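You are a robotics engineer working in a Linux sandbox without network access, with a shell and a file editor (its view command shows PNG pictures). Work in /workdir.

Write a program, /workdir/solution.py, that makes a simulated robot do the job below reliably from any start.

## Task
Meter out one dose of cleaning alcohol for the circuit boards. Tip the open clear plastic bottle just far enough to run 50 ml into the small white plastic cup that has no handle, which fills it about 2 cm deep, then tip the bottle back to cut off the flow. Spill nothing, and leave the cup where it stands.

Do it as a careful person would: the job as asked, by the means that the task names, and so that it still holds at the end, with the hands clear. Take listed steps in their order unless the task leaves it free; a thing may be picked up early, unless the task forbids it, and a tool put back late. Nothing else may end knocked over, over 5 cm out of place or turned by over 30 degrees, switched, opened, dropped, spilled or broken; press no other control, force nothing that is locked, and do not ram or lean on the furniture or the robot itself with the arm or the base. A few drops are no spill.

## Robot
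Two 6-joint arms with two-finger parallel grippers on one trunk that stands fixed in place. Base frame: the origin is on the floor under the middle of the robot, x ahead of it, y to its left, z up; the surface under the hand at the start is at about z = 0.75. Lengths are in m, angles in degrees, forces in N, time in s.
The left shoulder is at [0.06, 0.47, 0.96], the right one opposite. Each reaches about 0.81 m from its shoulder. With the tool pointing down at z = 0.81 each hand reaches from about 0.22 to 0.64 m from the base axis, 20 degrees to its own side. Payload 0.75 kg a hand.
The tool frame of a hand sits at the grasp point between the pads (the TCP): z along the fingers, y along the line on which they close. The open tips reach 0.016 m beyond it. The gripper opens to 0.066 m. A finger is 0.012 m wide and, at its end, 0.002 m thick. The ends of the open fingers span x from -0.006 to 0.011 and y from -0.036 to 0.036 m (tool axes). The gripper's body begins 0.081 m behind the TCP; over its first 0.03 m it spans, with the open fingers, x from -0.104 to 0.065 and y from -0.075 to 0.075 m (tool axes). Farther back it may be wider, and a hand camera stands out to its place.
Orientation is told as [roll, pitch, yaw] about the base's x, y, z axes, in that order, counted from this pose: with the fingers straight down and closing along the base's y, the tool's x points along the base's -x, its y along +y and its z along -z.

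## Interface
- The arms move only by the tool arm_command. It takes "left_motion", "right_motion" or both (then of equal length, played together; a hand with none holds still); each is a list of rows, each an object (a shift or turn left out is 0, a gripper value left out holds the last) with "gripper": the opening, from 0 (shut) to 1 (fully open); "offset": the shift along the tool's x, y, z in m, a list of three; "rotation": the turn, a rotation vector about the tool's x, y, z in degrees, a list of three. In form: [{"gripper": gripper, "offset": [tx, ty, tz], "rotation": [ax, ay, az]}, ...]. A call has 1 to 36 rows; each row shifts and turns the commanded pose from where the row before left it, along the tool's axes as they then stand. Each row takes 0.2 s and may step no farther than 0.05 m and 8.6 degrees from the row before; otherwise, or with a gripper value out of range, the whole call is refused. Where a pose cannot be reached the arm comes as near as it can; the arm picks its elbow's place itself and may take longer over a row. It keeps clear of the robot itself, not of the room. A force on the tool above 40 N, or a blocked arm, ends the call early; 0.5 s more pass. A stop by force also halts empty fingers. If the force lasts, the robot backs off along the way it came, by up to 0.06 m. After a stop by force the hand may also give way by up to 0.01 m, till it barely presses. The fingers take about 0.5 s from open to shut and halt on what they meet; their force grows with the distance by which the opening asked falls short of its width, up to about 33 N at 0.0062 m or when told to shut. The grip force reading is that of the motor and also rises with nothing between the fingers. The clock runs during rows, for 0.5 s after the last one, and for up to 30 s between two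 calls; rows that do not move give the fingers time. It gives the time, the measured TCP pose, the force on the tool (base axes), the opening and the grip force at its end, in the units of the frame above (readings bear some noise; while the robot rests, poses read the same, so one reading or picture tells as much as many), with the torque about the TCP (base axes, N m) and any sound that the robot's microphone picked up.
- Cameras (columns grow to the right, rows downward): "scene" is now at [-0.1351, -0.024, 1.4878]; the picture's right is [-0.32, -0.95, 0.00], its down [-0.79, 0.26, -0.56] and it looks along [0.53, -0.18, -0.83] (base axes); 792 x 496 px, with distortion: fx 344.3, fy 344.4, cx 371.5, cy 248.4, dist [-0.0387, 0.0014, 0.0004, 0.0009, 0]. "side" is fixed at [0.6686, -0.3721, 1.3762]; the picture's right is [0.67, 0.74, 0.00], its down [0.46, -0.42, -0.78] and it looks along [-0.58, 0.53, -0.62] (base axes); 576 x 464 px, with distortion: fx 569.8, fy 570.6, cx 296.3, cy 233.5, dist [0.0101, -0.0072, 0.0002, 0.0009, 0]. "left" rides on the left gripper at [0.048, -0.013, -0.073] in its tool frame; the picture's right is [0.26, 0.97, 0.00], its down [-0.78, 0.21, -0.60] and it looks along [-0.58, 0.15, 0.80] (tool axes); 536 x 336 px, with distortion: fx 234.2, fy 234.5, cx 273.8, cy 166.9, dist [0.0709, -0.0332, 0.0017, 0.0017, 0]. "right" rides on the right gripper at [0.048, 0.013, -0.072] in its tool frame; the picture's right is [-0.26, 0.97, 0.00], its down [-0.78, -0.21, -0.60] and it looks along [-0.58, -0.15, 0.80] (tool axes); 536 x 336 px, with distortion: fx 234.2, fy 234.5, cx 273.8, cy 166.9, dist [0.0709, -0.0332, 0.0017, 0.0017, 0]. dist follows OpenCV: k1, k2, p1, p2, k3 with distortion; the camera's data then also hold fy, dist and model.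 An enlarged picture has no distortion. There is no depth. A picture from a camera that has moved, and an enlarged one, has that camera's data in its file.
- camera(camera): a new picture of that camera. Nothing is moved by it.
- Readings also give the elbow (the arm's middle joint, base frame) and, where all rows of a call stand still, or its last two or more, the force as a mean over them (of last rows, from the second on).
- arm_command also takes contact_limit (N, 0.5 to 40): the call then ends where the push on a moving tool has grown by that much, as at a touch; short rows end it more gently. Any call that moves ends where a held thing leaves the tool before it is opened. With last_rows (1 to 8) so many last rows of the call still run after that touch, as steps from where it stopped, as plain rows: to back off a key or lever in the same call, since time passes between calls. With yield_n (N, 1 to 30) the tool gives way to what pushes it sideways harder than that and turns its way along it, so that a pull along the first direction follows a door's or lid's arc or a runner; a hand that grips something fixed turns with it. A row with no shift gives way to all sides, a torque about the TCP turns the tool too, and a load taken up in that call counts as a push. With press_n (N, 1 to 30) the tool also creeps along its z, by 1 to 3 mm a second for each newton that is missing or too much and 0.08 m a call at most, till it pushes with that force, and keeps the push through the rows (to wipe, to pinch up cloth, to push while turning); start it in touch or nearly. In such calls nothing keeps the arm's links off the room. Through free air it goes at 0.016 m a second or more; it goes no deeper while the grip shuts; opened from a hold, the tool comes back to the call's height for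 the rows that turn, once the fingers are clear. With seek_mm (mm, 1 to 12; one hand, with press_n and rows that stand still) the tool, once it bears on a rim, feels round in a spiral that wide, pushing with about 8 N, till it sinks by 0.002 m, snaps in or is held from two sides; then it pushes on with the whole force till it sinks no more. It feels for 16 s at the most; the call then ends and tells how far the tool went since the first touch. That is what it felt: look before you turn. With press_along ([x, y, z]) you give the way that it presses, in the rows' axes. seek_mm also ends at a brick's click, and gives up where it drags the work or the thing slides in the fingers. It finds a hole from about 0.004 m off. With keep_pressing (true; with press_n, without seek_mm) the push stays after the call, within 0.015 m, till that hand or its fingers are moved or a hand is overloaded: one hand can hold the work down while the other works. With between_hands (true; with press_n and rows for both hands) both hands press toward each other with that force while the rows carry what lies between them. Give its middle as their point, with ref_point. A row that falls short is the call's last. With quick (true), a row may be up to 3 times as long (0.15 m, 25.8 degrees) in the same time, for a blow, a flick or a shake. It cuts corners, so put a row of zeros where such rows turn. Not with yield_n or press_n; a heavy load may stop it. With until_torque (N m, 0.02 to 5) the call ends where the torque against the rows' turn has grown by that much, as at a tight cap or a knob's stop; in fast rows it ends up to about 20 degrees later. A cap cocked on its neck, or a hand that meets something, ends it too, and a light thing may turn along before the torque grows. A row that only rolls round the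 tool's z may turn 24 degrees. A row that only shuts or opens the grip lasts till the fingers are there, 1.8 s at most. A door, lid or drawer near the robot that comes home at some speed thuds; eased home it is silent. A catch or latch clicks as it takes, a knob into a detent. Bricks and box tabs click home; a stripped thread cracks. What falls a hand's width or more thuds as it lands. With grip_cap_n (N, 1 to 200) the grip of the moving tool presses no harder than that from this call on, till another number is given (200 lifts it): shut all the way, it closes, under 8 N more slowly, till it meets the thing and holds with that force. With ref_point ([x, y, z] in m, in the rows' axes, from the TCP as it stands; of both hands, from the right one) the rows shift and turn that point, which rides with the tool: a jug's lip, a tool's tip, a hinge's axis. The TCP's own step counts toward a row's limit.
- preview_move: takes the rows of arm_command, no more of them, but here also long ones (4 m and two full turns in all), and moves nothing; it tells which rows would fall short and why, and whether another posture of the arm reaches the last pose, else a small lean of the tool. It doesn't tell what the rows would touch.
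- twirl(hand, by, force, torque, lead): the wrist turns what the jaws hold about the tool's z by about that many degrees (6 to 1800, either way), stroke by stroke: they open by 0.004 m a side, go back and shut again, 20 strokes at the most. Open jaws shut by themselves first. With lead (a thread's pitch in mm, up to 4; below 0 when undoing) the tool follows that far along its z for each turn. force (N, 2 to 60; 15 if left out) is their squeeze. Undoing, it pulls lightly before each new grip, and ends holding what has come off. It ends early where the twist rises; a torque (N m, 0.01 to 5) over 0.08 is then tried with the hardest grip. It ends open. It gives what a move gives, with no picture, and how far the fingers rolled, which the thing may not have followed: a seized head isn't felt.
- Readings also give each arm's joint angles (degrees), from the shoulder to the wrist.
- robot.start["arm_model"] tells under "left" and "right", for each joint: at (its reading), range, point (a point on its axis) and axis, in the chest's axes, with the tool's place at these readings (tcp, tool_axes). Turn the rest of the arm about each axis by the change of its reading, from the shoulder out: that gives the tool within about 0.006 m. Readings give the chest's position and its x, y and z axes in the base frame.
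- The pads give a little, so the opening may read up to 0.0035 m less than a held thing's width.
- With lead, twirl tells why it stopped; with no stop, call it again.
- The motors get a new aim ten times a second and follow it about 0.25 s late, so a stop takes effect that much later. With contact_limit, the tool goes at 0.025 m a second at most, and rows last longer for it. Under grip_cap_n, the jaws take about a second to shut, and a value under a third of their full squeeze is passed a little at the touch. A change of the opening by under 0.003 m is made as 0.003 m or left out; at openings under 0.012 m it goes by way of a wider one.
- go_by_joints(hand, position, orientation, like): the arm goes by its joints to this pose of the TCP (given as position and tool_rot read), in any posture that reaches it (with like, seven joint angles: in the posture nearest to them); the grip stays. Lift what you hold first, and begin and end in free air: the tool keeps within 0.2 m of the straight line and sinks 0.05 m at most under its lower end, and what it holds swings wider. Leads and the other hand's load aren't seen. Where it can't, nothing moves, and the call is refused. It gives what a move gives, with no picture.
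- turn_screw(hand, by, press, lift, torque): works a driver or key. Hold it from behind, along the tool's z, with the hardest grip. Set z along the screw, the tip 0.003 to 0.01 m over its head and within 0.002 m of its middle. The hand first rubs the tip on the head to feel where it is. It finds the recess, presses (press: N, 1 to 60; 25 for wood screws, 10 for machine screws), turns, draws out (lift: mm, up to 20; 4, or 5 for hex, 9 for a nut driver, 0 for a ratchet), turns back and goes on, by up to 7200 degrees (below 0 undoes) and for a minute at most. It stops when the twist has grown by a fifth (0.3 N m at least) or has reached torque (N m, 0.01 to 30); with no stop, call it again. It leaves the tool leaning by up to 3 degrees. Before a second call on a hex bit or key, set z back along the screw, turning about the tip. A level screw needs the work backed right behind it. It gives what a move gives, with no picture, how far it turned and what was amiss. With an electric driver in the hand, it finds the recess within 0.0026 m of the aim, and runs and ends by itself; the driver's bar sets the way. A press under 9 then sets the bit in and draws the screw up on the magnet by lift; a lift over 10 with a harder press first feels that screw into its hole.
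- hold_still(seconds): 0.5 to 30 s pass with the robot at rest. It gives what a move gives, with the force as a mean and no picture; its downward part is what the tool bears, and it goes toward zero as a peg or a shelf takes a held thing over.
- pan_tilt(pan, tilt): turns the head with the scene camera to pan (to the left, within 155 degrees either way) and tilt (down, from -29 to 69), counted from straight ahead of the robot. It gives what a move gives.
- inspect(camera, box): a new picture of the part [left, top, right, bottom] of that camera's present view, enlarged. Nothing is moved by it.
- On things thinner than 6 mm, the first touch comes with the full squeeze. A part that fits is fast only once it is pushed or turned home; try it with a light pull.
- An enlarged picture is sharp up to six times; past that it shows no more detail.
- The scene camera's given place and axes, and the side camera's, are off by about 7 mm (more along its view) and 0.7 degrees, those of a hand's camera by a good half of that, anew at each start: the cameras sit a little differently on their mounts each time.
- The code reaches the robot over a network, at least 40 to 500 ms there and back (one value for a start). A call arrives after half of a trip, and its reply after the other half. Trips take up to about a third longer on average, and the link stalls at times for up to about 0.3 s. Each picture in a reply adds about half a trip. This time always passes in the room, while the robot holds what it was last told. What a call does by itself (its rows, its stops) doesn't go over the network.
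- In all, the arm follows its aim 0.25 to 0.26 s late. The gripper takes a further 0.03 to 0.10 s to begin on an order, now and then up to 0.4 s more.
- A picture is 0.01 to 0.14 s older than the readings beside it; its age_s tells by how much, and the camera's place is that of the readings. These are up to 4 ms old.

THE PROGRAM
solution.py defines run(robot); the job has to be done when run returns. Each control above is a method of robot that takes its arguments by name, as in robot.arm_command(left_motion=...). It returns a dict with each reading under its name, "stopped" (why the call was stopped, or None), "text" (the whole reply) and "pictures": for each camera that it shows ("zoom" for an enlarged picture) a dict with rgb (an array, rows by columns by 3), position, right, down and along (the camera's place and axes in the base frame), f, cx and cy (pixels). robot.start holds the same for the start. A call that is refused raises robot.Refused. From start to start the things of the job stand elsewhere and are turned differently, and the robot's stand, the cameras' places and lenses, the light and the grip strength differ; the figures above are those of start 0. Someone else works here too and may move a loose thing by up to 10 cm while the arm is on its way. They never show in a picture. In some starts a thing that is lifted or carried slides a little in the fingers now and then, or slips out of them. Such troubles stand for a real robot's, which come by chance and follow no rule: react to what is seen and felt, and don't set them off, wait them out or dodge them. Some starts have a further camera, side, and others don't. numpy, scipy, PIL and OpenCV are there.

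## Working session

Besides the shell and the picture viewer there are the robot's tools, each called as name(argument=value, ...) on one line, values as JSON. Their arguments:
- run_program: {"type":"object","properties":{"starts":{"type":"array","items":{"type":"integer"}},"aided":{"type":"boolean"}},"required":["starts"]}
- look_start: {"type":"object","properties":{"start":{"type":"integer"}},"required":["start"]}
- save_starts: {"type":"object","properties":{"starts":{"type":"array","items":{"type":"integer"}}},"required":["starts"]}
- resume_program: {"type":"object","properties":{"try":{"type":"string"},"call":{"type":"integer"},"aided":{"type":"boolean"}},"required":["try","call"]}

Start 0 reads:
time: 0.0
left_position: [0.33, 0.1276, 1.01]
left_tool_rot: [0.6, 0.5, -0.1]
left_contact_force: [-0.2, -0.6, -1.2]
left_wrist_torque: [0.0, 0.0, 0.04]
left_finger_gap: 0.0661
left_grip_force: 0.1
left_joint angles: [51.7, 16.0, 0.0, 78.3, 0.1, 86.6, 51.6]
left_elbow: [0.1471, 0.36, 1.232]
right_position: [0.3311, -0.1259, 1.011]
right_tool_rot: [-0.5, 0.4, 0.1]
right_contact_force: [0.1, -0.1, -0.3]
right_wrist_torque: [0.0, 0.0, 0.02]
right_finger_gap: 0.0661
right_grip_force: 0.1
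right_joint angles: [51.7, 16.2, 0.0, 77.8, 0.1, 86.7, 51.6]
right_elbow: [0.1472, -0.3599, 1.2321]
chest position: [-0.0001, -0.0001, 0.9602]
chest axes: [[1.0, 0.0, 0.0], [0.0, 1.0, 0.0], [0.0, 0.0, 1.0]]
head pan, tilt: [-18.4, 55.9]
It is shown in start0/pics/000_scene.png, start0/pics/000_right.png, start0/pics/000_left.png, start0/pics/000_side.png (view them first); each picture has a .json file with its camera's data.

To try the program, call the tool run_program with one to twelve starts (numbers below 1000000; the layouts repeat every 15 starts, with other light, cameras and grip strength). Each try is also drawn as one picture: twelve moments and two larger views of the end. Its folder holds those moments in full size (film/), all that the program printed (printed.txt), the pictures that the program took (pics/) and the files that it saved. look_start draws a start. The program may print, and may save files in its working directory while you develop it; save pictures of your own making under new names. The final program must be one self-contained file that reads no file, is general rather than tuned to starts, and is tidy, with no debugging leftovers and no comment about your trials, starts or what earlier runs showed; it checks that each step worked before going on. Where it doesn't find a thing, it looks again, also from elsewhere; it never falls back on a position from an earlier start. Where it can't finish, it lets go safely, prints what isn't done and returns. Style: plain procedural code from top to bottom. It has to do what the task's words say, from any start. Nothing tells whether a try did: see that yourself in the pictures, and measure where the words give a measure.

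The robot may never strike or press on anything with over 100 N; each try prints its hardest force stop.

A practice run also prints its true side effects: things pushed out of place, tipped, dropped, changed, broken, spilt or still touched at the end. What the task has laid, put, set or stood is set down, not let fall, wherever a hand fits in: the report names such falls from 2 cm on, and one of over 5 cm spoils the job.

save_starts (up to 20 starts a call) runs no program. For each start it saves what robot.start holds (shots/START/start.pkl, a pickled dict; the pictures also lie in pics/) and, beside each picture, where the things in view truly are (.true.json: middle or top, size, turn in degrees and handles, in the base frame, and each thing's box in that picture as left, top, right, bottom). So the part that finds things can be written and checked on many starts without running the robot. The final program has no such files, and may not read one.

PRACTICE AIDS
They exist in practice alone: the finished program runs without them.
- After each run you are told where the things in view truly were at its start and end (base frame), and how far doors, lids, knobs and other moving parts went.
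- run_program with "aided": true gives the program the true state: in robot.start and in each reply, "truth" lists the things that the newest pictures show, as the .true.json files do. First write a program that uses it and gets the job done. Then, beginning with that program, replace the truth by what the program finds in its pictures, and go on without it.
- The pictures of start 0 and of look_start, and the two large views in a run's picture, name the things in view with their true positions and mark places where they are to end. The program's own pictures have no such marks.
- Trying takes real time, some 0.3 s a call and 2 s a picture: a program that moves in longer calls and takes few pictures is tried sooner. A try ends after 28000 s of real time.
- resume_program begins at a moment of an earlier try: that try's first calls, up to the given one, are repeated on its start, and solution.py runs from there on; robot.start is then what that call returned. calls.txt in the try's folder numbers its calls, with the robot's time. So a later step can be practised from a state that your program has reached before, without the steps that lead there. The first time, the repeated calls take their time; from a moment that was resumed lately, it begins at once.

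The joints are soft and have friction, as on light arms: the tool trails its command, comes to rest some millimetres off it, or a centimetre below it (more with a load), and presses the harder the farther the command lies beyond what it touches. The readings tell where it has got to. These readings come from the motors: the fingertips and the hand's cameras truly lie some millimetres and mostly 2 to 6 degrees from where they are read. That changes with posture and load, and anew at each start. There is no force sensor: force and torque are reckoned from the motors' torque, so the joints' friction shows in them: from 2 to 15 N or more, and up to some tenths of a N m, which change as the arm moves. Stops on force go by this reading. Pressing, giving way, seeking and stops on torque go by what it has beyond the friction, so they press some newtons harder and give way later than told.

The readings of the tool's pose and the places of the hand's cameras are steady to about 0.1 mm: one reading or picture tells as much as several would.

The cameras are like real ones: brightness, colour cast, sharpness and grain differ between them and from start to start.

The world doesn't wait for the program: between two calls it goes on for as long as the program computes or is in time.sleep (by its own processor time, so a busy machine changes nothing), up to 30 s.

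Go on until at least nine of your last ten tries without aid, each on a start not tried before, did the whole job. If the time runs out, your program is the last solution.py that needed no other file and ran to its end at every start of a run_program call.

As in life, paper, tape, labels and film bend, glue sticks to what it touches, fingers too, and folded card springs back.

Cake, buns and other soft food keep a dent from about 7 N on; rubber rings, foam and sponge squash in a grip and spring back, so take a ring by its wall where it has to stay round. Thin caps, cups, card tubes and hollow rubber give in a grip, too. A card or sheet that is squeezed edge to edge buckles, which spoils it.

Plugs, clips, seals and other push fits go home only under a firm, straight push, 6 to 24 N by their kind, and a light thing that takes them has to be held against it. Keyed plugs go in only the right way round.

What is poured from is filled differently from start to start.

```bash
cd /workdir; ls -laR . | head -50; cat start0/pics/*.json; nproc; python3 -c "import numpy, scipy, cv2, PIL; print(numpy.__version__, scipy.__version__, cv2.__version__, PIL.__version__)"
```

```text
.:
total 16
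drwxr-xr-x  4 agent agent 4096 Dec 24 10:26 .
drwxr-xr-x 22 root  root  4096 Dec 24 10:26 ..
drwxr-xr-x  2 agent agent 4096 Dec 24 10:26 pics
drwxr-xr-x  3 agent agent 4096 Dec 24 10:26 start0

./pics:
total 8
drwxr-xr-x 2 agent agent 4096 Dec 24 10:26 .
drwxr-xr-x 4 agent agent 4096 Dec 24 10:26 ..

./start0:
total 12
drwxr-xr-x 3 agent agent 4096 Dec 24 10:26 .
drwxr-xr-x 4 agent agent 4096 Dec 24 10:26 ..
drwxr-xr-x 2 agent agent 4096 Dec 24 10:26 pics

./start0/pics:
total 1332
drwxr-xr-x 2 agent agent   4096 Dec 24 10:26 .
drwxr-xr-x 3 agent agent   4096 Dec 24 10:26 ..
-rw-r--r-- 1 agent agent    276 Jan  1  1970 000_left.json
-rw-r--r-- 1 agent agent 249363 Jan  1  1970 000_left.png
-rw-r--r-- 1 agent agent    278 Jan  1  1970 000_right.json
-rw-r--r-- 1 agent agent 266385 Jan  1  1970 000_right.png
-rw-r--r-- 1 agent agent    276 Jan  1  1970 000_scene.json
-rw-r--r-- 1 agent agent 493910 Jan  1  1970 000_scene.png
-rw-r--r-- 1 agent agent    273 Jan  1  1970 000_side.json
-rw-r--r-- 1 agent agent 320217 Jan  1  1970 000_side.png
{"position": [0.2829, 0.1133, 1.0822], "right": [-0.2527, 0.9674, 0.0117], "down": [0.7822, 0.1971, 0.5911], "along": [0.5696, 0.1585, -0.8065], "f": 234.2, "cx": 273.8, "cy": 166.9, "fy": 234.5, "dist": [0.0709, -0.0332, 0.0017, 0.0017, 0], "model": "radial", "age_s": 0.041}{"position": [0.2822, -0.1122, 1.0839], "right": [0.2559, 0.9666, -0.0108], "down": [0.7803, -0.1999, 0.5927], "along": [0.5707, -0.1601, -0.8053], "f": 234.2, "cx": 273.8, "cy": 166.9, "fy": 234.5, "dist": [0.0709, -0.0332, 0.0017, 0.0017, 0], "model": "radial", "age_s": 0.04}{"position": [-0.1351, -0.024, 1.4878], "right": [-0.316, -0.9487, 0.0], "down": [-0.7854, 0.2616, -0.561], "along": [0.5322, -0.1773, -0.8278], "f": 344.3, "cx": 371.5, "cy": 248.4, "fy": 344.4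, "dist": [-0.0387, 0.0014, 0.0004, 0.0009, 0], "model": "radial", "age_s": 0.025}{"position": [0.6686, -0.3721, 1.3762], "right": [0.6702, 0.7422, 0.0], "down": [0.4602, -0.4155, -0.7846], "along": [-0.5823, 0.5258, -0.62], "f": 569.8, "cx": 296.3, "cy": 233.5, "fy": 570.6, "dist": [0.0101, -0.0072, 0.0002, 0.0009, 0], "model": "radial", "age_s": 0.03}2
2.3.5 1.16.1 4.12.0 12.3.0
```

View /workdir/start0/pics/000_scene.png

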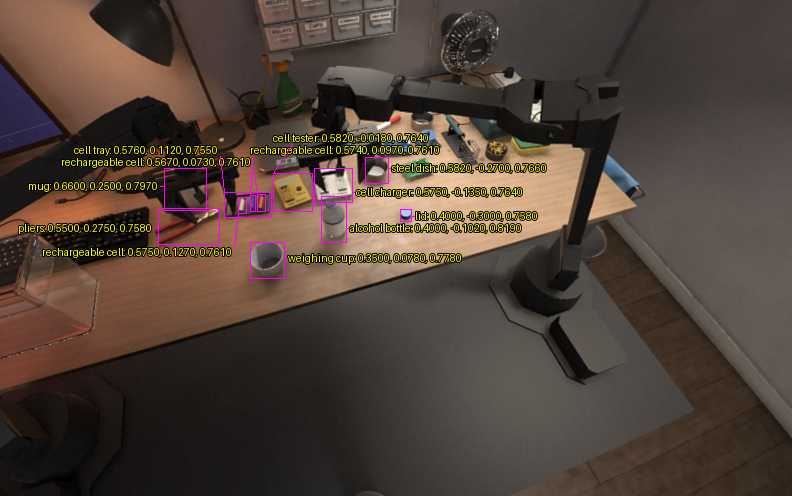

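View /workdir/start0/pics/000_right.png

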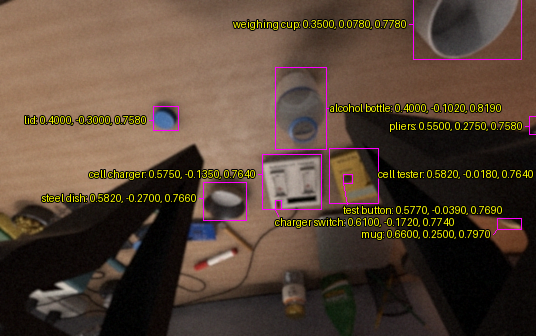

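View /workdir/start0/pics/000_left.png

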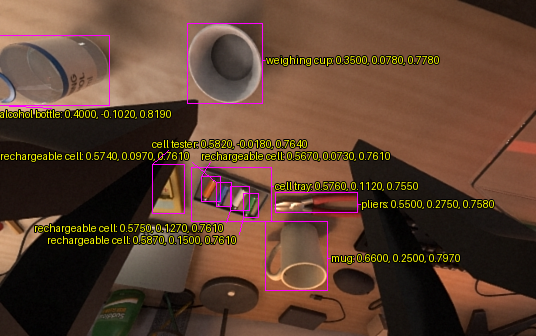

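View /workdir/start0/pics/000_side.png

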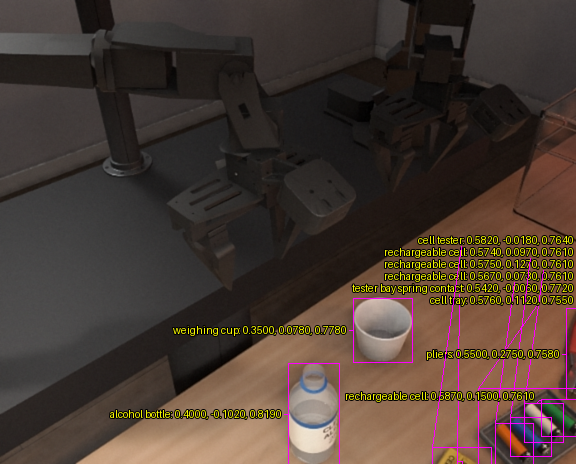

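save_starts(starts=[0,1,2,3,4,5,6,7,8,9,10,11,12,13,14,15,16,17,18,19])

```text
shots/0: start.pkl, pics/000_scene.true.json, pics/000_right.true.json, pics/000_left.true.json, pics/000_side.true.json
shots/1: start.pkl, pics/000_scene.true.json, pics/000_right.true.json, pics/000_left.true.json, pics/000_side.true.json
shots/2: start.pkl, pics/000_scene.true.json, pics/000_right.true.json, pics/000_left.true.json, pics/000_side.true.json
shots/3: start.pkl, pics/000_scene.true.json, pics/000_right.true.json, pics/000_left.true.json, pics/000_side.true.json
shots/4: start.pkl, pics/000_scene.true.json, pics/000_right.true.json, pics/000_left.true.json, pics/000_side.true.json
shots/5: start.pkl, pics/000_scene.true.json, pics/000_right.true.json, pics/000_left.true.json, pics/000_side.true.json
shots/6: start.pkl, pics/000_scene.true.json, pics/000_right.true.json, pics/000_left.true.json, pics/000_side.true.json
shots/7: start.pkl, pics/000_scene.true.json, pics/000_right.true.json, pics/000_left.true.json, pics/000_side.true.json
shots/8: start.pkl, pics/000_scene.true.json, pics/000_right.true.json, pics/000_left.true.json, pics/000_side.true.json
shots/9: start.pkl, pics/000_scene.true.json, pics/000_right.true.json, pics/000_left.true.json, pics/000_side.true.json
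shots/10: start.pkl, pics/000_scene.true.json, pics/000_right.true.json, pics/000_left.true.json, pics/000_side.true.json
shots/11: start.pkl, pics/000_scene.true.json, pics/000_right.true.json, pics/000_left.true.json, pics/000_side.true.json
shots/12: start.pkl, pics/000_scene.true.json, pics/000_right.true.json, pics/000_left.true.json, pics/000_side.true.json
shots/13: start.pkl, pics/000_scene.true.json, pics/000_right.true.json, pics/000_left.true.json, pics/000_side.true.json
shots/14: start.pkl, pics/000_scene.true.json, pics/000_right.true.json, pics/000_left.true.json, pics/000_side.true.json
shots/15: start.pkl, pics/000_scene.true.json, pics/000_right.true.json, pics/000_left.true.json, pics/000_side.true.json
shots/16: start.pkl, pics/000_scene.true.json, pics/000_right.true.json, pics/000_left.true.json, pics/000_side.true.json
shots/17: start.pkl, pics/000_scene.true.json, pics/000_right.true.json, pics/000_left.true.json, pics/000_side.true.json
shots/18: start.pkl, pics/000_scene.true.json, pics/000_right.true.json, pics/000_left.true.json, pics/000_side.true.json
shots/19: start.pkl, pics/000_scene.true.json, pics/000_right.true.json, pics/000_left.true.json, pics/000_side.true.json
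```

```bash
cd /workdir; cat shots/0/pics/000_scene.true.json; echo; ls shots/*/pics | head -60; python3 -c "
import pickle, json, numpy as np
s=pickle.load(open('shots/0/start.pkl','rb'))
for k,v in s.items():
    if k=='pictures':
        for c,p in v.items(): print(c,{a:(b if a!='rgb' else b.shape) for a,b in p.items()})
    else: print(k,repr(v))
"
```

```text
{"time_s": 0.0, "things": [{"name": "alcohol bottle", "centre": [0.4, -0.102, 0.819], "size": [0.056, 0.056, 0.138], "yaw": 129.0, "tilt": 0, "foot_top_z": [0.75, 0.888], "box": [321, 196, 346, 242]}, {"name": "weighing cup", "centre": [0.35, 0.078, 0.778], "size": [0.08, 0.078, 0.056], "yaw": 63.0, "tilt": 0, "foot_top_z": [0.75, 0.806], "box": [250, 242, 284, 278]}, {"name": "lid", "centre": [0.4, -0.3, 0.758], "size": [0.03, 0.03, 0.016], "yaw": -90.0, "tilt": 0, "foot_top_z": [0.75, 0.766], "box": [400, 209, 411, 221]}, {"name": "tester bay spring contact", "centre": [0.542, -0.006, 0.772], "moves": "slides", "axis": [-0.99, -0.16, 0.0], "now": -0.0, "shut_open": [0.0, 0.002]}, {"name": "rechargeable cell", "centre": [0.567, 0.073, 0.761], "size": [0.014, 0.05, 0.014], "yaw": -106.0, "tilt": 9, "foot_top_z": [0.753, 0.769], "box": [257, 194, 265, 211]}, {"name": "cell charger", "centre": [0.575, -0.135, 0.764], "size": [0.1, 0.12, 0.028], "yaw": -95.0, "tilt": 0, "foot_top_z": [0.75, 0.778], "box": [314, 168, 352, 202]}, {"name": "rechargeable cell", "centre": [0.575, 0.127, 0.761], "size": [0.014, 0.05, 0.014], "yaw": -104.0, "tilt": 9, "foot_top_z": [0.753, 0.769], "box": [238, 197, 246, 213]}, {"name": "rechargeable cell", "centre": [0.574, 0.097, 0.761], "size": [0.014, 0.05, 0.014], "yaw": -100.0, "tilt": 9, "foot_top_z": [0.753, 0.769], "box": [250, 195, 255, 211]}, {"name": "test button", "centre":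 [0.577, -0.039, 0.769], "moves": "slides", "axis": [0.0, 0.0, -1.0], "now": -0.0, "shut_open": [0.0, 0.003]}, {"name": "cell tray", "centre": [0.576, 0.112, 0.755], "size": [0.125, 0.075, 0.011], "yaw": -101.0, "tilt": 0, "foot_top_z": [0.75, 0.761], "box": [224, 192, 271, 217]}, {"name": "rechargeable cell", "centre": [0.587, 0.15, 0.761], "size": [0.014, 0.05, 0.014], "yaw": -97.0, "tilt": 9, "foot_top_z": [0.753, 0.769]}, {"name": "pliers", "centre": [0.55, 0.275, 0.758], "size": [0.173, 0.04, 0.016], "yaw": -76.0, "tilt": 1, "foot_top_z": [0.748, 0.767], "handles": [[0.547, 0.316, 0.757]], "box": [158, 208, 219, 244]}, {"name": "cell tester", "centre": [0.582, -0.018, 0.764], "size": [0.08, 0.12, 0.028], "yaw": -81.0, "tilt": 0, "foot_top_z": [0.75, 0.778], "box": [273, 173, 312, 211]}, {"name": "charger switch", "centre": [0.61, -0.172, 0.774], "moves": "turns", "axis": [-0.09, -1.0, 0.0], "pivot": [0.607, -0.172, 0.766], "now": -0.0, "shut_open": [0.0, 40.0]}, {"name": "steel dish", "centre": [0.582, -0.27, 0.766], "size": [0.08, 0.078, 0.033], "yaw": -90.0, "tilt": 0, "foot_top_z": [0.75, 0.783], "box": [365, 157, 388, 183]}, {"name": "mug", "centre": [0.66, 0.25, 0.797], "size": [0.116, 0.078, 0.095], "yaw": -50.0, "tilt": 0, "foot_top_z": [0.75, 0.845], "handles": [[0.694, 0.209, 0.805]], "box": [164, 168, 206, 210]}]}
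shots/0/pics:
000_left.json
000_left.png
000_left.true.json
000_right.json
000_right.png
000_right.true.json
000_scene.json
000_scene.png
000_scene.true.json
000_side.json
000_side.png
000_side.true.json

shots/1/pics:
000_left.json
000_left.png
000_left.true.json
000_right.json
000_right.png
000_right.true.json
000_scene.json
000_scene.png
000_scene.true.json
000_side.json
000_side.png
000_side.true.json

shots/10/pics:
000_left.json
000_left.png
000_left.true.json
000_right.json
000_right.png
000_right.true.json
000_scene.json
000_scene.png
000_scene.true.json
000_side.json
000_side.png
000_side.true.json

shots/11/pics:
000_left.json
000_left.png
000_left.true.json
000_right.json
000_right.png
000_right.true.json
000_scene.json
000_scene.png
000_scene.true.json
000_side.json
000_side.png
000_side.true.json

shots/12/pics:
000_left.json
000_left.png
000_left.true.json
stopped None
text 'time: 0.0\nleft_position: [0.33, 0.1276, 1.01]\nleft_tool_rot: [0.6, 0.5, -0.1]\nleft_contact_force: [-0.2, -0.6, -1.2]\nleft_wrist_torque: [0.0, 0.0, 0.04]\nleft_finger_gap: 0.0661\nleft_grip_force: 0.1\nleft_joint angles: [51.7, 16.0, 0.0, 78.3, 0.1, 86.6, 51.6]\nleft_elbow: [0.1471, 0.36, 1.232]\nright_position: [0.3311, -0.1259, 1.011]\nright_tool_rot: [-0.5, 0.4, 0.1]\nright_contact_force: [0.1, -0.1, -0.3]\nright_wrist_torque: [0.0, 0.0, 0.02]\nright_finger_gap: 0.0661\nright_grip_force: 0.1\nright_joint angles: [51.7, 16.2, 0.0, 77.8, 0.1, 86.7, 51.6]\nright_elbow: [0.1472, -0.3599, 1.2321]\nchest position: [-0.0001, -0.0001, 0.9602]\nchest axes: [[1.0, 0.0, 0.0], [0.0, 1.0, 0.0], [0.0, 0.0, 1.0]]\nhead pan, tilt: [-18.4, 55.9]'
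time 0.0
left_position [0.33, 0.1276, 1.01]
left_tool_rot [0.6, 0.5, -0.1]
left_contact_force [-0.2, -0.6, -1.2]
left_wrist_torque [0.0, 0.0, 0.04]
left_finger_gap 0.0661
left_grip_force 0.1
left_joint angles [51.7, 16.0, 0.0, 78.3, 0.1, 86.6, 51.6]
left_elbow [0.1471, 0.36, 1.232]
right_position [0.3311, -0.1259, 1.011]
right_tool_rot [-0.5, 0.4, 0.1]
right_contact_force [0.1, -0.1, -0.3]
right_wrist_torque [0.0, 0.0, 0.02]
right_finger_gap 0.0661
right_grip_force 0.1
right_joint angles [51.7, 16.2, 0.0, 77.8, 0.1, 86.7, 51.6]
right_elbow [0.1472, -0.3599, 1.2321]
chest position [-0.0001, -0.0001, 0.9602]
chest axes [[1.0, 0.0, 0.0], [0.0, 1.0, 0.0], [0.0, 0.0, 1.0]]
head pan, tilt [-18.4, 55.9]
scene {'position': array([-0.1351, -0.024 ,  1.4878]), 'right': array([-0.316 , -0.9487,  0.    ]), 'down': array([-0.7854,  0.2616, -0.561 ]), 'along': array([ 0.5322, -0.1773, -0.8278]), 'f': 344.3, 'cx': 371.5, 'cy': 248.4, 'fy': 344.4, 'dist': array([-0.0387,  0.0014,  0.0004,  0.0009,  0.    ]), 'model': 'radial', 'age_s': 0.025, 'rgb': (496, 792, 3)}
right {'position': array([ 0.2822, -0.1122,  1.0839]), 'right': array([ 0.2559,  0.9666, -0.0108]), 'down': array([ 0.7803, -0.1999,  0.5927]), 'along': array([ 0.5707, -0.1601, -0.8053]), 'f': 234.2, 'cx': 273.8, 'cy': 166.9, 'fy': 234.5, 'dist': array([ 0.0709, -0.0332,  0.0017,  0.0017,  0.    ]), 'model': 'radial', 'age_s': 0.04, 'rgb': (336, 536, 3)}
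left {'position': array([0.2829, 0.1133, 1.0822]), 'right': array([-0.2527,  0.9674,  0.0117]), 'down': array([0.7822, 0.1971, 0.5911]), 'along': array([ 0.5696,  0.1585, -0.8065]), 'f': 234.2, 'cx': 273.8, 'cy': 166.9, 'fy': 234.5, 'dist': array([ 0.0709, -0.0332,  0.0017,  0.0017,  0.    ]), 'model': 'radial', 'age_s': 0.041, 'rgb': (336, 536, 3)}
side {'position': array([ 0.6686, -0.3721,  1.3762]), 'right': array([0.6702, 0.7422, 0.    ]), 'down': array([ 0.4602, -0.4155, -0.7846]), 'along': array([-0.5823,  0.5258, -0.62  ]), 'f': 569.8, 'cx': 296.3, 'cy': 233.5, 'fy': 570.6, 'dist': array([ 0.0101, -0.0072,  0.0002,  0.0009,  0.    ]), 'model': 'radial', 'age_s': 0.03, 'rgb': (464, 576, 3)}
arm_model {'left': {'at': [51.72, 15.95, 0.0, 78.31, 0.09, 86.58, 51.57], 'range': [[-175.0, 175.0], [-104.0, 70.0], [0.0, 0.0], [2.0, 178.0], [-175.0, 175.0], [-105.0, 126.0], [-175.0, 175.0]], 'point': [[0.06, 0.47, -0.0481], [0.06, 0.47, 0.0], [0.06, 0.47, 0.0], [0.1466, 0.3603, 0.2721], [0.2701, 0.2038, 0.2572], [0.3319, 0.1255, 0.2498], [0.3308, 0.1266, 0.145]], 'axis': [[0.0, 0.0, -1.0], [0.785, 0.6195, 0.0], [0.0, 0.0, 0.0], [0.785, 0.6195, 0.0], [-0.6178, 0.7828, 0.0744], [0.7849, 0.6196, -0.0016], [0.0104, -0.0106, 0.9999]], 'slides': [False, False, False, False, False, False, False], 'tcp': [0.3299, 0.1276, 0.05], 'tool_axes': [[-1.0, 0.0016, 0.0096], [0.0017, 0.9999, 0.0106], [-0.0096, 0.0106, -0.9999]]}, 'right': {'at': [51.74, 16.17, 0.0, 77.82, 0.07, 86.66, 51.6], 'range': [[-175.0, 175.0], [-104.0, 70.0], [0.0, 0.0], [2.0, 178.0], [-175.0, 175.0], [-105.0, 126.0], [-175.0, 175.0]], 'point': [[0.06, -0.47, -0.048], [0.06, -0.47, 0.0], [0.06, -0.47, 0.0], [0.1472, -0.3595, 0.2716], [0.2707, -0.2029, 0.2577], [0.3325, -0.1245, 0.2507], [0.3317, -0.1254, 0.146]], 'axis':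 [[0.0, 0.0, 1.0], [-0.7852, 0.6193, 0.0], [0.0, 0.0, 0.0], [-0.7852, 0.6193, 0.0], [0.6178, 0.7833, -0.0694], [-0.7851, 0.6194, 0.0013], [-0.0079, -0.008, -0.9999]], 'slides': [False, False, False, False, False, False, False], 'tcp': [0.331, -0.1261, 0.051], 'tool_axes': [[-1.0, -0.0015, 0.0071], [-0.0015, 1.0, -0.008], [-0.0071, -0.008, -0.9999]]}}
```

```bash
cd /workdir; python3 -c "
import pickle, json, numpy as np
for i in range(20):
    s=pickle.load(open(f'shots/{i}/start.pkl','rb'))
    t=json.load(open(f'shots/{i}/pics/000_scene.true.json'))
    print(i, list(s['pictures']), s['left_position'], s['right_position'], s.get('head pan, tilt'), s['chest position'], s['pictures']['scene']['position'])
    for o in (t if isinstance(t,list) else t['things']):
        if any(w in json.dumps(o) for w in ['bottle','cup','lid','mug']): print('    ',o)
"
```

```text
0 ['scene', 'right', 'left', 'side'] [0.33, 0.1276, 1.01] [0.3311, -0.1259, 1.011] [-18.4, 55.9] [-0.0001, -0.0001, 0.9602] [-0.1351 -0.024   1.4878]
     {'name': 'alcohol bottle', 'centre': [0.4, -0.102, 0.819], 'size': [0.056, 0.056, 0.138], 'yaw': 129.0, 'tilt': 0, 'foot_top_z': [0.75, 0.888], 'box': [321, 196, 346, 242]}
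     {'name': 'weighing cup', 'centre': [0.35, 0.078, 0.778], 'size': [0.08, 0.078, 0.056], 'yaw': 63.0, 'tilt': 0, 'foot_top_z': [0.75, 0.806], 'box': [250, 242, 284, 278]}
     {'name': 'lid', 'centre': [0.4, -0.3, 0.758], 'size': [0.03, 0.03, 0.016], 'yaw': -90.0, 'tilt': 0, 'foot_top_z': [0.75, 0.766], 'box': [400, 209, 411, 221]}
     {'name': 'tester bay spring contact', 'centre': [0.542, -0.006, 0.772], 'moves': 'slides', 'axis': [-0.99, -0.16, 0.0], 'now': -0.0, 'shut_open': [0.0, 0.002]}
     {'name': 'test button', 'centre': [0.577, -0.039, 0.769], 'moves': 'slides', 'axis': [0.0, 0.0, -1.0], 'now': -0.0, 'shut_open': [0.0, 0.003]}
     {'name': 'mug', 'centre': [0.66, 0.25, 0.797], 'size': [0.116, 0.078, 0.095], 'yaw': -50.0, 'tilt': 0, 'foot_top_z': [0.75, 0.845], 'handles': [[0.694, 0.209, 0.805]], 'box': [164, 168, 206, 210]}
1 ['scene', 'right', 'left', 'side'] [0.277, 0.0876, 1.0775] [0.2713, -0.1023, 1.0646] [17.0, 52.4] [-0.0001, 0.0, 0.9601] [-0.1307  0.0233  1.4925]
     {'name': 'alcohol bottle', 'centre': [0.298, -0.096, 0.819], 'size': [0.056, 0.056, 0.138], 'yaw': 33.0, 'tilt': 0, 'foot_top_z': [0.75, 0.888], 'box': [478, 287, 518, 342]}
     {'name': 'weighing cup', 'centre': [0.377, 0.072, 0.778], 'size': [0.08, 0.078, 0.056], 'yaw': -98.0, 'tilt': 0, 'foot_top_z': [0.75, 0.806], 'box': [402, 247, 441, 288]}
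     {'name': 'lid', 'centre': [0.4, -0.2, 0.758], 'size': [0.03, 0.03, 0.016], 'yaw': -90.0, 'tilt': 0, 'foot_top_z': [0.75, 0.766], 'box': [540, 290, 557, 306]}
     {'name': 'test button', 'centre': [0.577, 0.061, 0.769], 'moves': 'slides', 'axis': [0.0, 0.0, -1.0], 'now': -0.0, 'shut_open': [0.0, 0.003]}
2 ['scene', 'right', 'left', 'side'] [0.3668, 0.2016, 1.0469] [0.3262, -0.1372, 1.0115] [23.6, 49.4] [-0.0001, -0.0001, 0.96] [-0.131   0.0332  1.4968]
     {'name': 'alcohol bottle', 'centre': [0.447, -0.116, 0.819], 'size': [0.056, 0.056, 0.138], 'yaw': 52.0, 'tilt': 0, 'foot_top_z': [0.75, 0.888], 'box': [522, 260, 561, 310]}
     {'name': 'weighing cup', 'centre': [0.285, 0.119, 0.778], 'size': [0.08, 0.078, 0.056], 'yaw': 157.0, 'tilt': 0, 'foot_top_z': [0.75, 0.806], 'box': [400, 292, 438, 331]}
     {'name': 'lid', 'centre': [0.4, -0.2, 0.758], 'size': [0.03, 0.03, 0.016], 'yaw': -90.0, 'tilt': 0, 'foot_top_z': [0.75, 0.766], 'box': [562, 320, 578, 336]}
     {'name': 'test button', 'centre': [0.577, 0.061, 0.769], 'moves': 'slides', 'axis': [0.0, 0.0, -1.0], 'now': -0.0, 'shut_open': [0.0, 0.003], 'box': [473, 232, 480, 237]}
     {'name': 'mug', 'centre': [0.66, 0.35, 0.797], 'size': [0.116, 0.078, 0.095], 'yaw': -50.0, 'tilt': 0, 'foot_top_z': [0.75, 0.845], 'handles': [[0.695, 0.309, 0.805]], 'box': [369, 159, 407, 199]}
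3 ['scene', 'right', 'left', 'side'] [0.3187, 0.1557, 1.0512] [0.347, -0.0701, 1.01] [22.4, 46.8] [-0.0, 0.0, 0.9601] [-0.128   0.0326  1.5005]
     {'name': 'alcohol bottle', 'centre': [0.361, -0.04, 0.819], 'size': [0.056, 0.056, 0.138], 'yaw': -159.0, 'tilt': 0, 'foot_top_z': [0.75, 0.888], 'box': [482, 310, 523, 369]}
     {'name': 'weighing cup', 'centre': [0.449, 0.135, 0.778], 'size': [0.08, 0.078, 0.056], 'yaw': 59.0, 'tilt': 0, 'foot_top_z': [0.75, 0.806], 'box': [407, 265, 445, 307]}
     {'name': 'lid', 'centre': [0.4, -0.25, 0.758], 'size': [0.03, 0.03, 0.016], 'yaw': -90.0, 'tilt': 0, 'foot_top_z': [0.75, 0.766], 'box': [601, 365, 621, 384]}
     {'name': 'test button', 'centre': [0.577, 0.011, 0.769], 'moves': 'slides', 'axis': [0.0, 0.0, -1.0], 'now': -0.0, 'shut_open': [0.0, 0.003], 'box': [489, 261, 497, 268]}
     {'name': 'kitchen scale tare button', 'centre': [0.7, -0.029, 0.769], 'handles': [[0.7, -0.029, 0.771]], 'moves': 'slides', 'axis': [0.0, 0.0, -1.0], 'now': -0.0, 'shut_open': [0.0, 0.002]}
4 ['scene', 'right', 'left', 'side'] [0.3176, 0.2729, 1.1336] [0.3415, -0.0924, 1.0103] [14.1, 54.4] [-0.0001, 0.0001, 0.96] [-0.1319  0.0188  1.4898]
     {'name': 'alcohol bottle', 'centre': [0.365, 0.036, 0.819], 'size': [0.056, 0.056, 0.138], 'yaw': -110.0, 'tilt': 0, 'foot_top_z': [0.75, 0.888], 'box': [406, 223, 434, 271]}
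     {'name': 'weighing cup', 'centre': [0.437, 0.157, 0.778], 'size': [0.08, 0.078, 0.056], 'yaw': 42.0, 'tilt': 0, 'foot_top_z': [0.75, 0.806], 'box': [360, 204, 393, 239]}
     {'name': 'lid', 'centre': [0.4, -0.2, 0.758], 'size': [0.03, 0.03, 0.016], 'yaw': -90.0, 'tilt': 0, 'foot_top_z': [0.75, 0.766], 'box': [510, 262, 525, 276]}
     {'name': 'test button', 'centre': [0.577, 0.061, 0.769], 'moves': 'slides', 'axis': [0.0, 0.0, -1.0], 'now': -0.0, 'shut_open': [0.0, 0.003]}
     {'name': 'kitchen scale tare button', 'centre': [0.7, 0.021, 0.769], 'handles': [[0.7, 0.021, 0.771]], 'moves': 'slides', 'axis': [0.0, 0.0, -1.0], 'now': -0.0, 'shut_open': [0.0, 0.002]}
5 ['scene', 'right', 'left', 'side'] [0.3523, 0.0313, 1.0093] [0.4065, -0.42, 1.116] [0.5, 54.2] [0.0001, -0.0002, 0.9599] [-1.2930e-01  7.0000e-04  1.4901e+00]
     {'name': 'alcohol bottle', 'centre': [0.473, -0.258, 0.819], 'size': [0.056, 0.056, 0.138], 'yaw': -40.0, 'tilt': 0, 'foot_top_z': [0.75, 0.888], 'box': [484, 170, 522, 232]}
     {'name': 'weighing cup', 'centre': [0.312, -0.051, 0.778], 'size': [0.08, 0.078, 0.056], 'yaw': -167.0, 'tilt': 0, 'foot_top_z': [0.75, 0.806], 'box': [380, 254, 424, 303]}
     {'name': 'test button', 'centre': [0.577, -0.039, 0.769], 'moves': 'slides', 'axis': [0.0, 0.0, -1.0], 'now': -0.0, 'shut_open': [0.0, 0.003], 'box': [388, 175, 395, 182]}
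     {'name': 'lid', 'centre': [0.4, -0.3, 0.758], 'size': [0.03, 0.03, 0.016], 'yaw': -90.0, 'tilt': 0, 'foot_top_z': [0.75, 0.766], 'box': [516, 240, 533, 256]}
6 ['scene', 'right', 'left', 'side'] [0.2778, 0.0839, 1.0867] [0.3002, -0.1873, 1.1208] [3.4, 48.1] [0.0001, -0.0, 0.9599] [-0.1229  0.005   1.4987]
     {'name': 'alcohol bottle', 'centre': [0.241, -0.202, 0.819], 'size': [0.056, 0.056, 0.138], 'yaw': 147.0, 'tilt': 0, 'foot_top_z': [0.75, 0.888], 'box': [471, 322, 510, 373]}
     {'name': 'weighing cup', 'centre': [0.283, 0.118, 0.778], 'size': [0.08, 0.078, 0.056], 'yaw': -143.0, 'tilt': 0, 'foot_top_z': [0.75, 0.806], 'box': [317, 306, 355, 347]}
     {'name': 'lid', 'centre': [0.35, -0.3, 0.758], 'size': [0.03, 0.03, 0.016], 'yaw': -90.0, 'tilt': 0, 'foot_top_z': [0.75, 0.766], 'box': [514, 310, 529, 325]}
     {'name': 'test button', 'centre': [0.527, -0.039, 0.769], 'moves': 'slides', 'axis': [0.0, 0.0, -1.0], 'now': -0.0, 'shut_open': [0.0, 0.003], 'box': [406, 248, 412, 254]}
7 ['scene', 'right', 'left', 'side'] [0.328, 0.133, 1.0109] [0.3317, -0.1254, 1.0387] [-4.4, 48.1] [0.0001, -0.0, 0.9599] [-0.1231 -0.0064  1.4987]
     {'name': 'alcohol bottle', 'centre': [0.487, -0.14, 0.819], 'size': [0.056, 0.056, 0.138], 'yaw': 160.0, 'tilt': 0, 'foot_top_z': [0.75, 0.888], 'box': [394, 230, 419, 280]}
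     {'name': 'weighing cup', 'centre': [0.46, 0.114, 0.778], 'size': [0.08, 0.078, 0.056], 'yaw': 61.0, 'tilt': 0, 'foot_top_z': [0.75, 0.806], 'box': [285, 260, 319, 297]}
     {'name': 'lid', 'centre': [0.45, -0.25, 0.758], 'size': [0.03, 0.03, 0.016], 'yaw': -90.0, 'tilt': 0, 'foot_top_z': [0.75, 0.766], 'box': [444, 273, 457, 286]}
     {'name': 'second charger bay spring contact', 'centre': [0.585, -0.108, 0.772], 'moves': 'slides', 'axis': [-1.0, 0.09, 0.0], 'now': -0.0, 'shut_open': [0.0, 0.002]}
     {'name': 'test button', 'centre': [0.627, 0.011, 0.769], 'moves': 'slides', 'axis': [0.0, 0.0, -1.0], 'now': -0.0, 'shut_open': [0.0, 0.003], 'box': [341, 229, 347, 235]}
8 ['scene', 'right', 'left', 'side'] [0.3277, 0.1337, 1.053] [0.2641, -0.1194, 1.0986] [12.0, 61.2] [-0.0001, -0.0001, 0.96] [-0.1393  0.0144  1.481 ]
     {'name': 'alcohol bottle', 'centre': [0.312, -0.113, 0.819], 'size': [0.056, 0.056, 0.138], 'yaw': 94.0, 'tilt': 0, 'foot_top_z': [0.75, 0.888], 'box': [465, 194, 506, 253]}
     {'name': 'weighing cup', 'centre': [0.299, 0.157, 0.778], 'size': [0.08, 0.078, 0.056], 'yaw': -153.0, 'tilt': 0, 'foot_top_z': [0.75, 0.806], 'box': [319, 189, 363, 235]}
     {'name': 'test button', 'centre': [0.527, 0.011, 0.769], 'moves': 'slides', 'axis': [0.0, 0.0, -1.0], 'now': -0.0, 'shut_open': [0.0, 0.003], 'box': [429, 139, 436, 146]}
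     {'name': 'lid', 'centre': [0.35, -0.25, 0.758], 'size': [0.03, 0.03, 0.016], 'yaw': -90.0, 'tilt': 0, 'foot_top_z': [0.75, 0.766], 'box': [543, 227, 560, 244]}
     {'name': 'mug', 'centre': [0.61, 0.3, 0.797], 'size': [0.116, 0.078, 0.095], 'yaw': -50.0, 'tilt': 0, 'foot_top_z': [0.75, 0.845], 'handles': [[0.644, 0.259, 0.805]], 'box': [284, 59, 336, 115]}
9 ['scene', 'right', 'left', 'side'] [0.2994, 0.1898, 1.0887] [0.3256, -0.1388, 1.0116] [-10.6, 51.4] [-0.0, 0.0002, 0.96] [-0.1276 -0.0148  1.4938]
     {'name': 'alcohol bottle', 'centre': [0.391, -0.042, 0.819], 'size': [0.056, 0.056, 0.138], 'yaw': 171.0, 'tilt': 0, 'foot_top_z': [0.75, 0.888], 'box': [322, 237, 351, 292]}
     {'name': 'weighing cup', 'centre': [0.278, 0.11, 0.778], 'size': [0.08, 0.078, 0.056], 'yaw': -57.0, 'tilt': 0, 'foot_top_z': [0.75, 0.806], 'box': [245, 308, 287, 354]}
     {'name': 'lid', 'centre': [0.4, -0.2, 0.758], 'size': [0.03, 0.03, 0.016], 'yaw': -90.0, 'tilt': 0, 'foot_top_z': [0.75, 0.766], 'box': [401, 259, 414, 274]}
     {'name': 'test button', 'centre': [0.577, 0.061, 0.769], 'moves': 'slides', 'axis': [0.0, 0.0, -1.0], 'now': -0.0, 'shut_open': [0.0, 0.003], 'box': [283, 220, 290, 227]}
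10 ['scene', 'right', 'left', 'side'] [0.2657, 0.1178, 1.0671] [0.2736, -0.0962, 1.0694] [8.5, 54.4] [-0.0001, 0.0001, 0.9599] [-0.1304  0.0115  1.4898]
     {'name': 'alcohol bottle', 'centre': [0.47, -0.149, 0.819], 'size': [0.056, 0.056, 0.138], 'yaw': -143.0, 'tilt': 0, 'foot_top_z': [0.75, 0.888], 'box': [462, 188, 495, 237]}
     {'name': 'weighing cup', 'centre': [0.487, 0.184, 0.778], 'size': [0.08, 0.078, 0.056], 'yaw': -46.0, 'tilt': 0, 'foot_top_z': [0.75, 0.806], 'box': [324, 181, 357, 217]}
     {'name': 'lid', 'centre': [0.45, -0.25, 0.758], 'size': [0.03, 0.03, 0.016], 'yaw': -90.0, 'tilt': 0, 'foot_top_z': [0.75, 0.766], 'box': [509, 231, 525, 245]}
     {'name': 'first charger bay spring contact', 'centre': [0.59, -0.056, 0.772], 'moves': 'slides', 'axis': [-1.0, 0.09, 0.0], 'now': -0.0, 'shut_open': [0.0, 0.002]}
11 ['scene', 'right', 'left', 'side'] [0.2826, 0.0655, 1.0872] [0.3504, -0.2277, 1.0488] [-6.5, 43.3] [0.0, -0.0002, 0.9602] [-0.1189 -0.01    1.506 ]
     {'name': 'alcohol bottle', 'centre': [0.451, -0.111, 0.819], 'size': [0.056, 0.056, 0.138], 'yaw': -171.0, 'tilt': 0, 'foot_top_z': [0.75, 0.888], 'box': [378, 278, 405, 334]}
     {'name': 'weighing cup', 'centre': [0.408, 0.027, 0.778], 'size': [0.08, 0.078, 0.056], 'yaw': 112.0, 'tilt': 0, 'foot_top_z': [0.75, 0.806], 'box': [309, 315, 347, 358]}
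     {'name': 'lid', 'centre': [0.4, -0.25, 0.758], 'size': [0.03, 0.03, 0.016], 'yaw': -90.0, 'tilt': 0, 'foot_top_z': [0.75, 0.766], 'box': [451, 327, 465, 342]}
     {'name': 'test button', 'centre': [0.577, 0.011, 0.769], 'moves': 'slides', 'axis': [0.0, 0.0, -1.0], 'now': -0.0, 'shut_open': [0.0, 0.003], 'box': [330, 279, 336, 285]}
12 ['scene', 'right', 'left', 'side'] [0.3028, 0.1851, 1.0818] [0.287, -0.0389, 1.0424] [-1.0, 54.2] [0.0001, 0.0002, 0.9599] [-1.294e-01 -1.300e-03  1.490e+00]
     {'name': 'alcohol bottle', 'centre': [0.438, -0.015, 0.819], 'size': [0.056, 0.056, 0.138], 'yaw': 4.0, 'tilt': 0, 'foot_top_z': [0.75, 0.888], 'box': [362, 186, 390, 243]}
     {'name': 'weighing cup', 'centre': [0.446, 0.172, 0.778], 'size': [0.08, 0.078, 0.056], 'yaw': -93.0, 'tilt': 0, 'foot_top_z': [0.75, 0.806], 'box': [269, 203, 308, 244]}
     {'name': 'lid', 'centre': [0.4, -0.2, 0.758], 'size': [0.03, 0.03, 0.016], 'yaw': -90.0, 'tilt': 0, 'foot_top_z': [0.75, 0.766], 'box': [457, 236, 472, 251]}
     {'name': 'test button', 'centre': [0.577, 0.061, 0.769], 'moves': 'slides', 'axis': [0.0, 0.0, -1.0], 'now': -0.0, 'shut_open': [0.0, 0.003], 'box': [340, 180, 346, 186]}
13 ['scene', 'right', 'left', 'side'] [0.2859, 0.0504, 1.0599] [0.3428, -0.285, 1.0798] [3.4, 57.9] [-0.0001, 0.0, 0.9601] [-0.1338  0.0044  1.4851]
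     {'name': 'alcohol bottle', 'centre': [0.477, -0.215, 0.819], 'size': [0.056, 0.056, 0.138], 'yaw': 158.0, 'tilt': 0, 'foot_top_z': [0.75, 0.888], 'box': [474, 151, 511, 209]}
     {'name': 'weighing cup', 'centre': [0.307, 0.006, 0.778], 'size': [0.08, 0.078, 0.056], 'yaw': 90.0, 'tilt': 0, 'foot_top_z': [0.75, 0.806], 'box': [363, 227, 405, 272]}
     {'name': 'lid', 'centre': [0.4, -0.25, 0.758], 'size': [0.03, 0.03, 0.016], 'yaw': -90.0, 'tilt': 0, 'foot_top_z': [0.75, 0.766], 'box': [499, 220, 515, 235]}
     {'name': 'test button', 'centre': [0.577, 0.011, 0.769], 'moves': 'slides', 'axis': [0.0, 0.0, -1.0], 'now': -0.0, 'shut_open': [0.0, 0.003]}
14 ['scene', 'right', 'left', 'side'] [0.3389, 0.1025, 1.0098] [0.3089, -0.1726, 1.0738] [18.1, 57.9] [-0.0, -0.0001, 0.96] [-0.1373  0.0228  1.4851]
     {'name': 'alcohol bottle', 'centre': [0.293, -0.142, 0.819], 'size': [0.056, 0.056, 0.138], 'yaw': 32.0, 'tilt': 0, 'foot_top_z': [0.75, 0.888], 'box': [494, 245, 535, 293]}
     {'name': 'weighing cup', 'centre': [0.459, 0.107, 0.778], 'size': [0.08, 0.078, 0.056], 'yaw': 42.0, 'tilt': 0, 'foot_top_z': [0.75, 0.806], 'box': [402, 175, 435, 211]}
     {'name': 'lid', 'centre': [0.4, -0.3, 0.758], 'size': [0.03, 0.03, 0.016], 'yaw': -90.0, 'tilt': 0, 'foot_top_z': [0.75, 0.766], 'box': [573, 252, 589, 267]}
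     {'name': 'test button', 'centre': [0.577, -0.039, 0.769], 'moves': 'slides', 'axis': [0.0, 0.0, -1.0], 'now': -0.0, 'shut_open': [0.0, 0.003], 'box': [478, 173, 485, 179]}
     {'name': 'mug', 'centre': [0.66, 0.25, 0.797], 'size': [0.116, 0.078, 0.095], 'yaw': -50.0, 'tilt': 0, 'foot_top_z': [0.75, 0.845], 'handles': [[0.694, 0.209, 0.805]], 'box': [365, 104, 402, 149]}
     {'name': 'keypad double zero key', 'centre': [0.544, 0.402, 0.77], 'moves': 'slides', 'axis': [0.0, 0.0, -1.0], 'now': -0.0, 'shut_open': [0.0, 0.003], 'box': [318, 147, 325, 153]}
15 ['scene', 'right', 'left', 'side'] [0.276, 0.0892, 1.0582] [0.331, -0.1269, 1.0467] [4.1, 53.2] [-0.0001, 0.0, 0.96] [-0.1283  0.0057  1.4914]
     {'name': 'alcohol bottle', 'centre': [0.4, -0.102, 0.819], 'size': [0.056, 0.056, 0.138], 'yaw': 129.0, 'tilt': 0, 'foot_top_z': [0.75, 0.888], 'box': [420, 215, 453, 272]}
     {'name': 'weighing cup', 'centre': [0.35, 0.078, 0.778], 'size': [0.08, 0.078, 0.056], 'yaw': 63.0, 'tilt': 0, 'foot_top_z': [0.75, 0.806], 'box': [323, 246, 364, 290]}
     {'name': 'lid', 'centre': [0.4, -0.3, 0.758], 'size': [0.03, 0.03, 0.016], 'yaw': -90.0, 'tilt': 0, 'foot_top_z': [0.75, 0.766], 'box': [521, 256, 538, 272]}
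     {'name': 'test button', 'centre': [0.577, -0.039, 0.769], 'moves': 'slides', 'axis': [0.0, 0.0, -1.0], 'now': -0.0, 'shut_open': [0.0, 0.003], 'box': [401, 190, 408, 196]}
16 ['scene', 'right', 'left', 'side'] [0.3786, 0.1791, 1.0105] [0.327, -0.1355, 1.0102] [0.6, 53.0] [-0.0001, -0.0001, 0.9602] [-1.2800e-01  8.0000e-04  1.4916e+00]
     {'name': 'alcohol bottle', 'centre': [0.298, -0.096, 0.819], 'size': [0.056, 0.056, 0.138], 'yaw': 34.0, 'tilt': 0, 'foot_top_z': [0.75, 0.888], 'box': [408, 254, 442, 312]}
     {'name': 'weighing cup', 'centre': [0.377, 0.072, 0.778], 'size': [0.08, 0.078, 0.056], 'yaw': -98.0, 'tilt': 0, 'foot_top_z': [0.75, 0.806], 'box': [316, 234, 356, 278]}
     {'name': 'lid', 'centre': [0.4, -0.2, 0.758], 'size': [0.03, 0.03, 0.016], 'yaw': -90.0, 'tilt': 0, 'foot_top_z': [0.75, 0.766], 'box': [462, 248, 477, 265]}
     {'name': 'test button', 'centre': [0.577, 0.061, 0.769], 'moves': 'slides', 'axis': [0.0, 0.0, -1.0], 'now': -0.0, 'shut_open': [0.0, 0.003], 'box': [344, 186, 350, 193]}
     {'name': 'mug', 'centre': [0.66, 0.35, 0.797], 'size': [0.116, 0.078, 0.095], 'yaw': -50.0, 'tilt': 0, 'foot_top_z': [0.75, 0.845], 'handles': [[0.694, 0.309, 0.805]], 'box': [195, 137, 248, 182]}
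17 ['scene', 'right', 'left', 'side'] [0.3367, 0.1097, 1.0104] [0.3173, -0.1573, 1.0445] [-11.9, 57.1] [-0.0001, 0.0001, 0.9601] [-0.1343 -0.0153  1.4861]
     {'name': 'alcohol bottle', 'centre': [0.447, -0.116, 0.819], 'size': [0.056, 0.056, 0.138], 'yaw': 52.0, 'tilt': 0, 'foot_top_z': [0.75, 0.888], 'box': [348, 160, 375, 217]}
     {'name': 'weighing cup', 'centre': [0.285, 0.119, 0.778], 'size': [0.08, 0.078, 0.056], 'yaw': 157.0, 'tilt': 0, 'foot_top_z': [0.75, 0.806], 'box': [236, 258, 279, 304]}
     {'name': 'lid', 'centre': [0.4, -0.2, 0.758], 'size': [0.03, 0.03, 0.016], 'yaw': -90.0, 'tilt': 0, 'foot_top_z': [0.75, 0.766], 'box': [398, 208, 411, 223]}
     {'name': 'test button', 'centre': [0.577, 0.061, 0.769], 'moves': 'slides', 'axis': [0.0, 0.0, -1.0], 'now': -0.0, 'shut_open': [0.0, 0.003], 'box': [274, 170, 281, 177]}
     {'name': 'kitchen scale tare button', 'centre': [0.7, 0.021, 0.769], 'handles': [[0.7, 0.021, 0.771]], 'moves': 'slides', 'axis': [0.0, 0.0, -1.0], 'now': -0.0, 'shut_open': [0.0, 0.002], 'box': [285, 132, 293, 138]}
18 ['scene', 'right', 'left', 'side'] [0.3091, 0.174, 1.1032] [0.344, -0.0831, 1.01] [-20.6, 52.6] [-0.0001, 0.0, 0.9599] [-0.1326 -0.0279  1.4922]
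     {'name': 'alcohol bottle', 'centre': [0.361, -0.04, 0.819], 'size': [0.056, 0.056, 0.138], 'yaw': -159.0, 'tilt': 0, 'foot_top_z': [0.75, 0.888], 'box': [289, 238, 318, 285]}
     {'name': 'weighing cup', 'centre': [0.449, 0.135, 0.778], 'size': [0.08, 0.078, 0.056], 'yaw': 59.0, 'tilt': 0, 'foot_top_z': [0.75, 0.806], 'box': [209, 243, 244, 278]}
     {'name': 'second charger bay spring contact', 'centre': [0.535, -0.108, 0.772], 'moves': 'slides', 'axis': [-1.0, 0.09, 0.0], 'now': -0.0, 'shut_open': [0.0, 0.002]}
     {'name': 'lid', 'centre': [0.4, -0.25, 0.758], 'size': [0.03, 0.03, 0.016], 'yaw': -90.0, 'tilt': 0, 'foot_top_z': [0.75, 0.766], 'box': [373, 234, 384, 247]}
     {'name': 'first charger bay spring contact', 'centre': [0.54, -0.056, 0.772], 'moves': 'slides', 'axis': [-1.0, 0.09, 0.0], 'now': -0.0, 'shut_open': [0.0, 0.002]}
     {'name': 'tester bay spring contact', 'centre': [0.542, 0.044, 0.772], 'moves': 'slides', 'axis': [-0.99, -0.16, 0.0], 'now': -0.0, 'shut_open': [0.0, 0.002]}
     {'name': 'test button', 'centre': [0.577, 0.011, 0.769], 'moves': 'slides', 'axis': [0.0, 0.0, -1.0], 'now': -0.0, 'shut_open': [0.0, 0.003]}
19 ['scene', 'right', 'left', 'side'] [0.3677, 0.2495, 1.0658] [0.348, -0.0655, 1.0098] [-9.7, 47.1] [0.0, -0.0002, 0.9602] [-0.1231 -0.0144  1.5001]
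     {'name': 'alcohol bottle', 'centre': [0.365, 0.036, 0.819], 'size': [0.056, 0.056, 0.138], 'yaw': -110.0, 'tilt': 0, 'foot_top_z': [0.75, 0.888], 'box': [281, 282, 316, 342]}
     {'name': 'weighing cup', 'centre': [0.437, 0.157, 0.778], 'size': [0.08, 0.078, 0.056], 'yaw': 42.0, 'tilt': 0, 'foot_top_z': [0.75, 0.806], 'box': [214, 277, 255, 321]}
     {'name': 'lid', 'centre': [0.4, -0.2, 0.758], 'size': [0.03, 0.03, 0.016], 'yaw': -90.0, 'tilt': 0, 'foot_top_z': [0.75, 0.766], 'box': [407, 289, 422, 305]}
     {'name': 'first charger bay spring contact', 'centre': [0.54, -0.006, 0.772], 'moves': 'slides', 'axis': [-1.0, 0.09, 0.0], 'now': -0.0, 'shut_open': [0.0, 0.002]}
     {'name': 'tester bay spring contact', 'centre': [0.542, 0.094, 0.772], 'moves': 'slides', 'axis': [-0.99, -0.16, 0.0], 'now': -0.0, 'shut_open': [0.0, 0.002]}
     {'name': 'test button', 'centre': [0.577, 0.061, 0.769], 'moves': 'slides', 'axis': [0.0, 0.0, -1.0], 'now': -0.0, 'shut_open': [0.0, 0.003], 'box': [281, 244, 288, 250]}
```

```bash
cd /workdir; python3 -c "
from PIL import Image
import numpy as np
for name,rng in (('a',range(0,6)),('b',range(6,12)),('c',range(12,18))):
    W=Image.new('RGB',(792*2,496*3))
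    for k,i in enumerate(rng):
        W.paste(Image.open(f'shots/{i}/pics/000_scene.png'),((k%2)*792,(k//2)*496))
    W.save(f'/tmp/m{name}.png')
"
```

```text
(no output)
```

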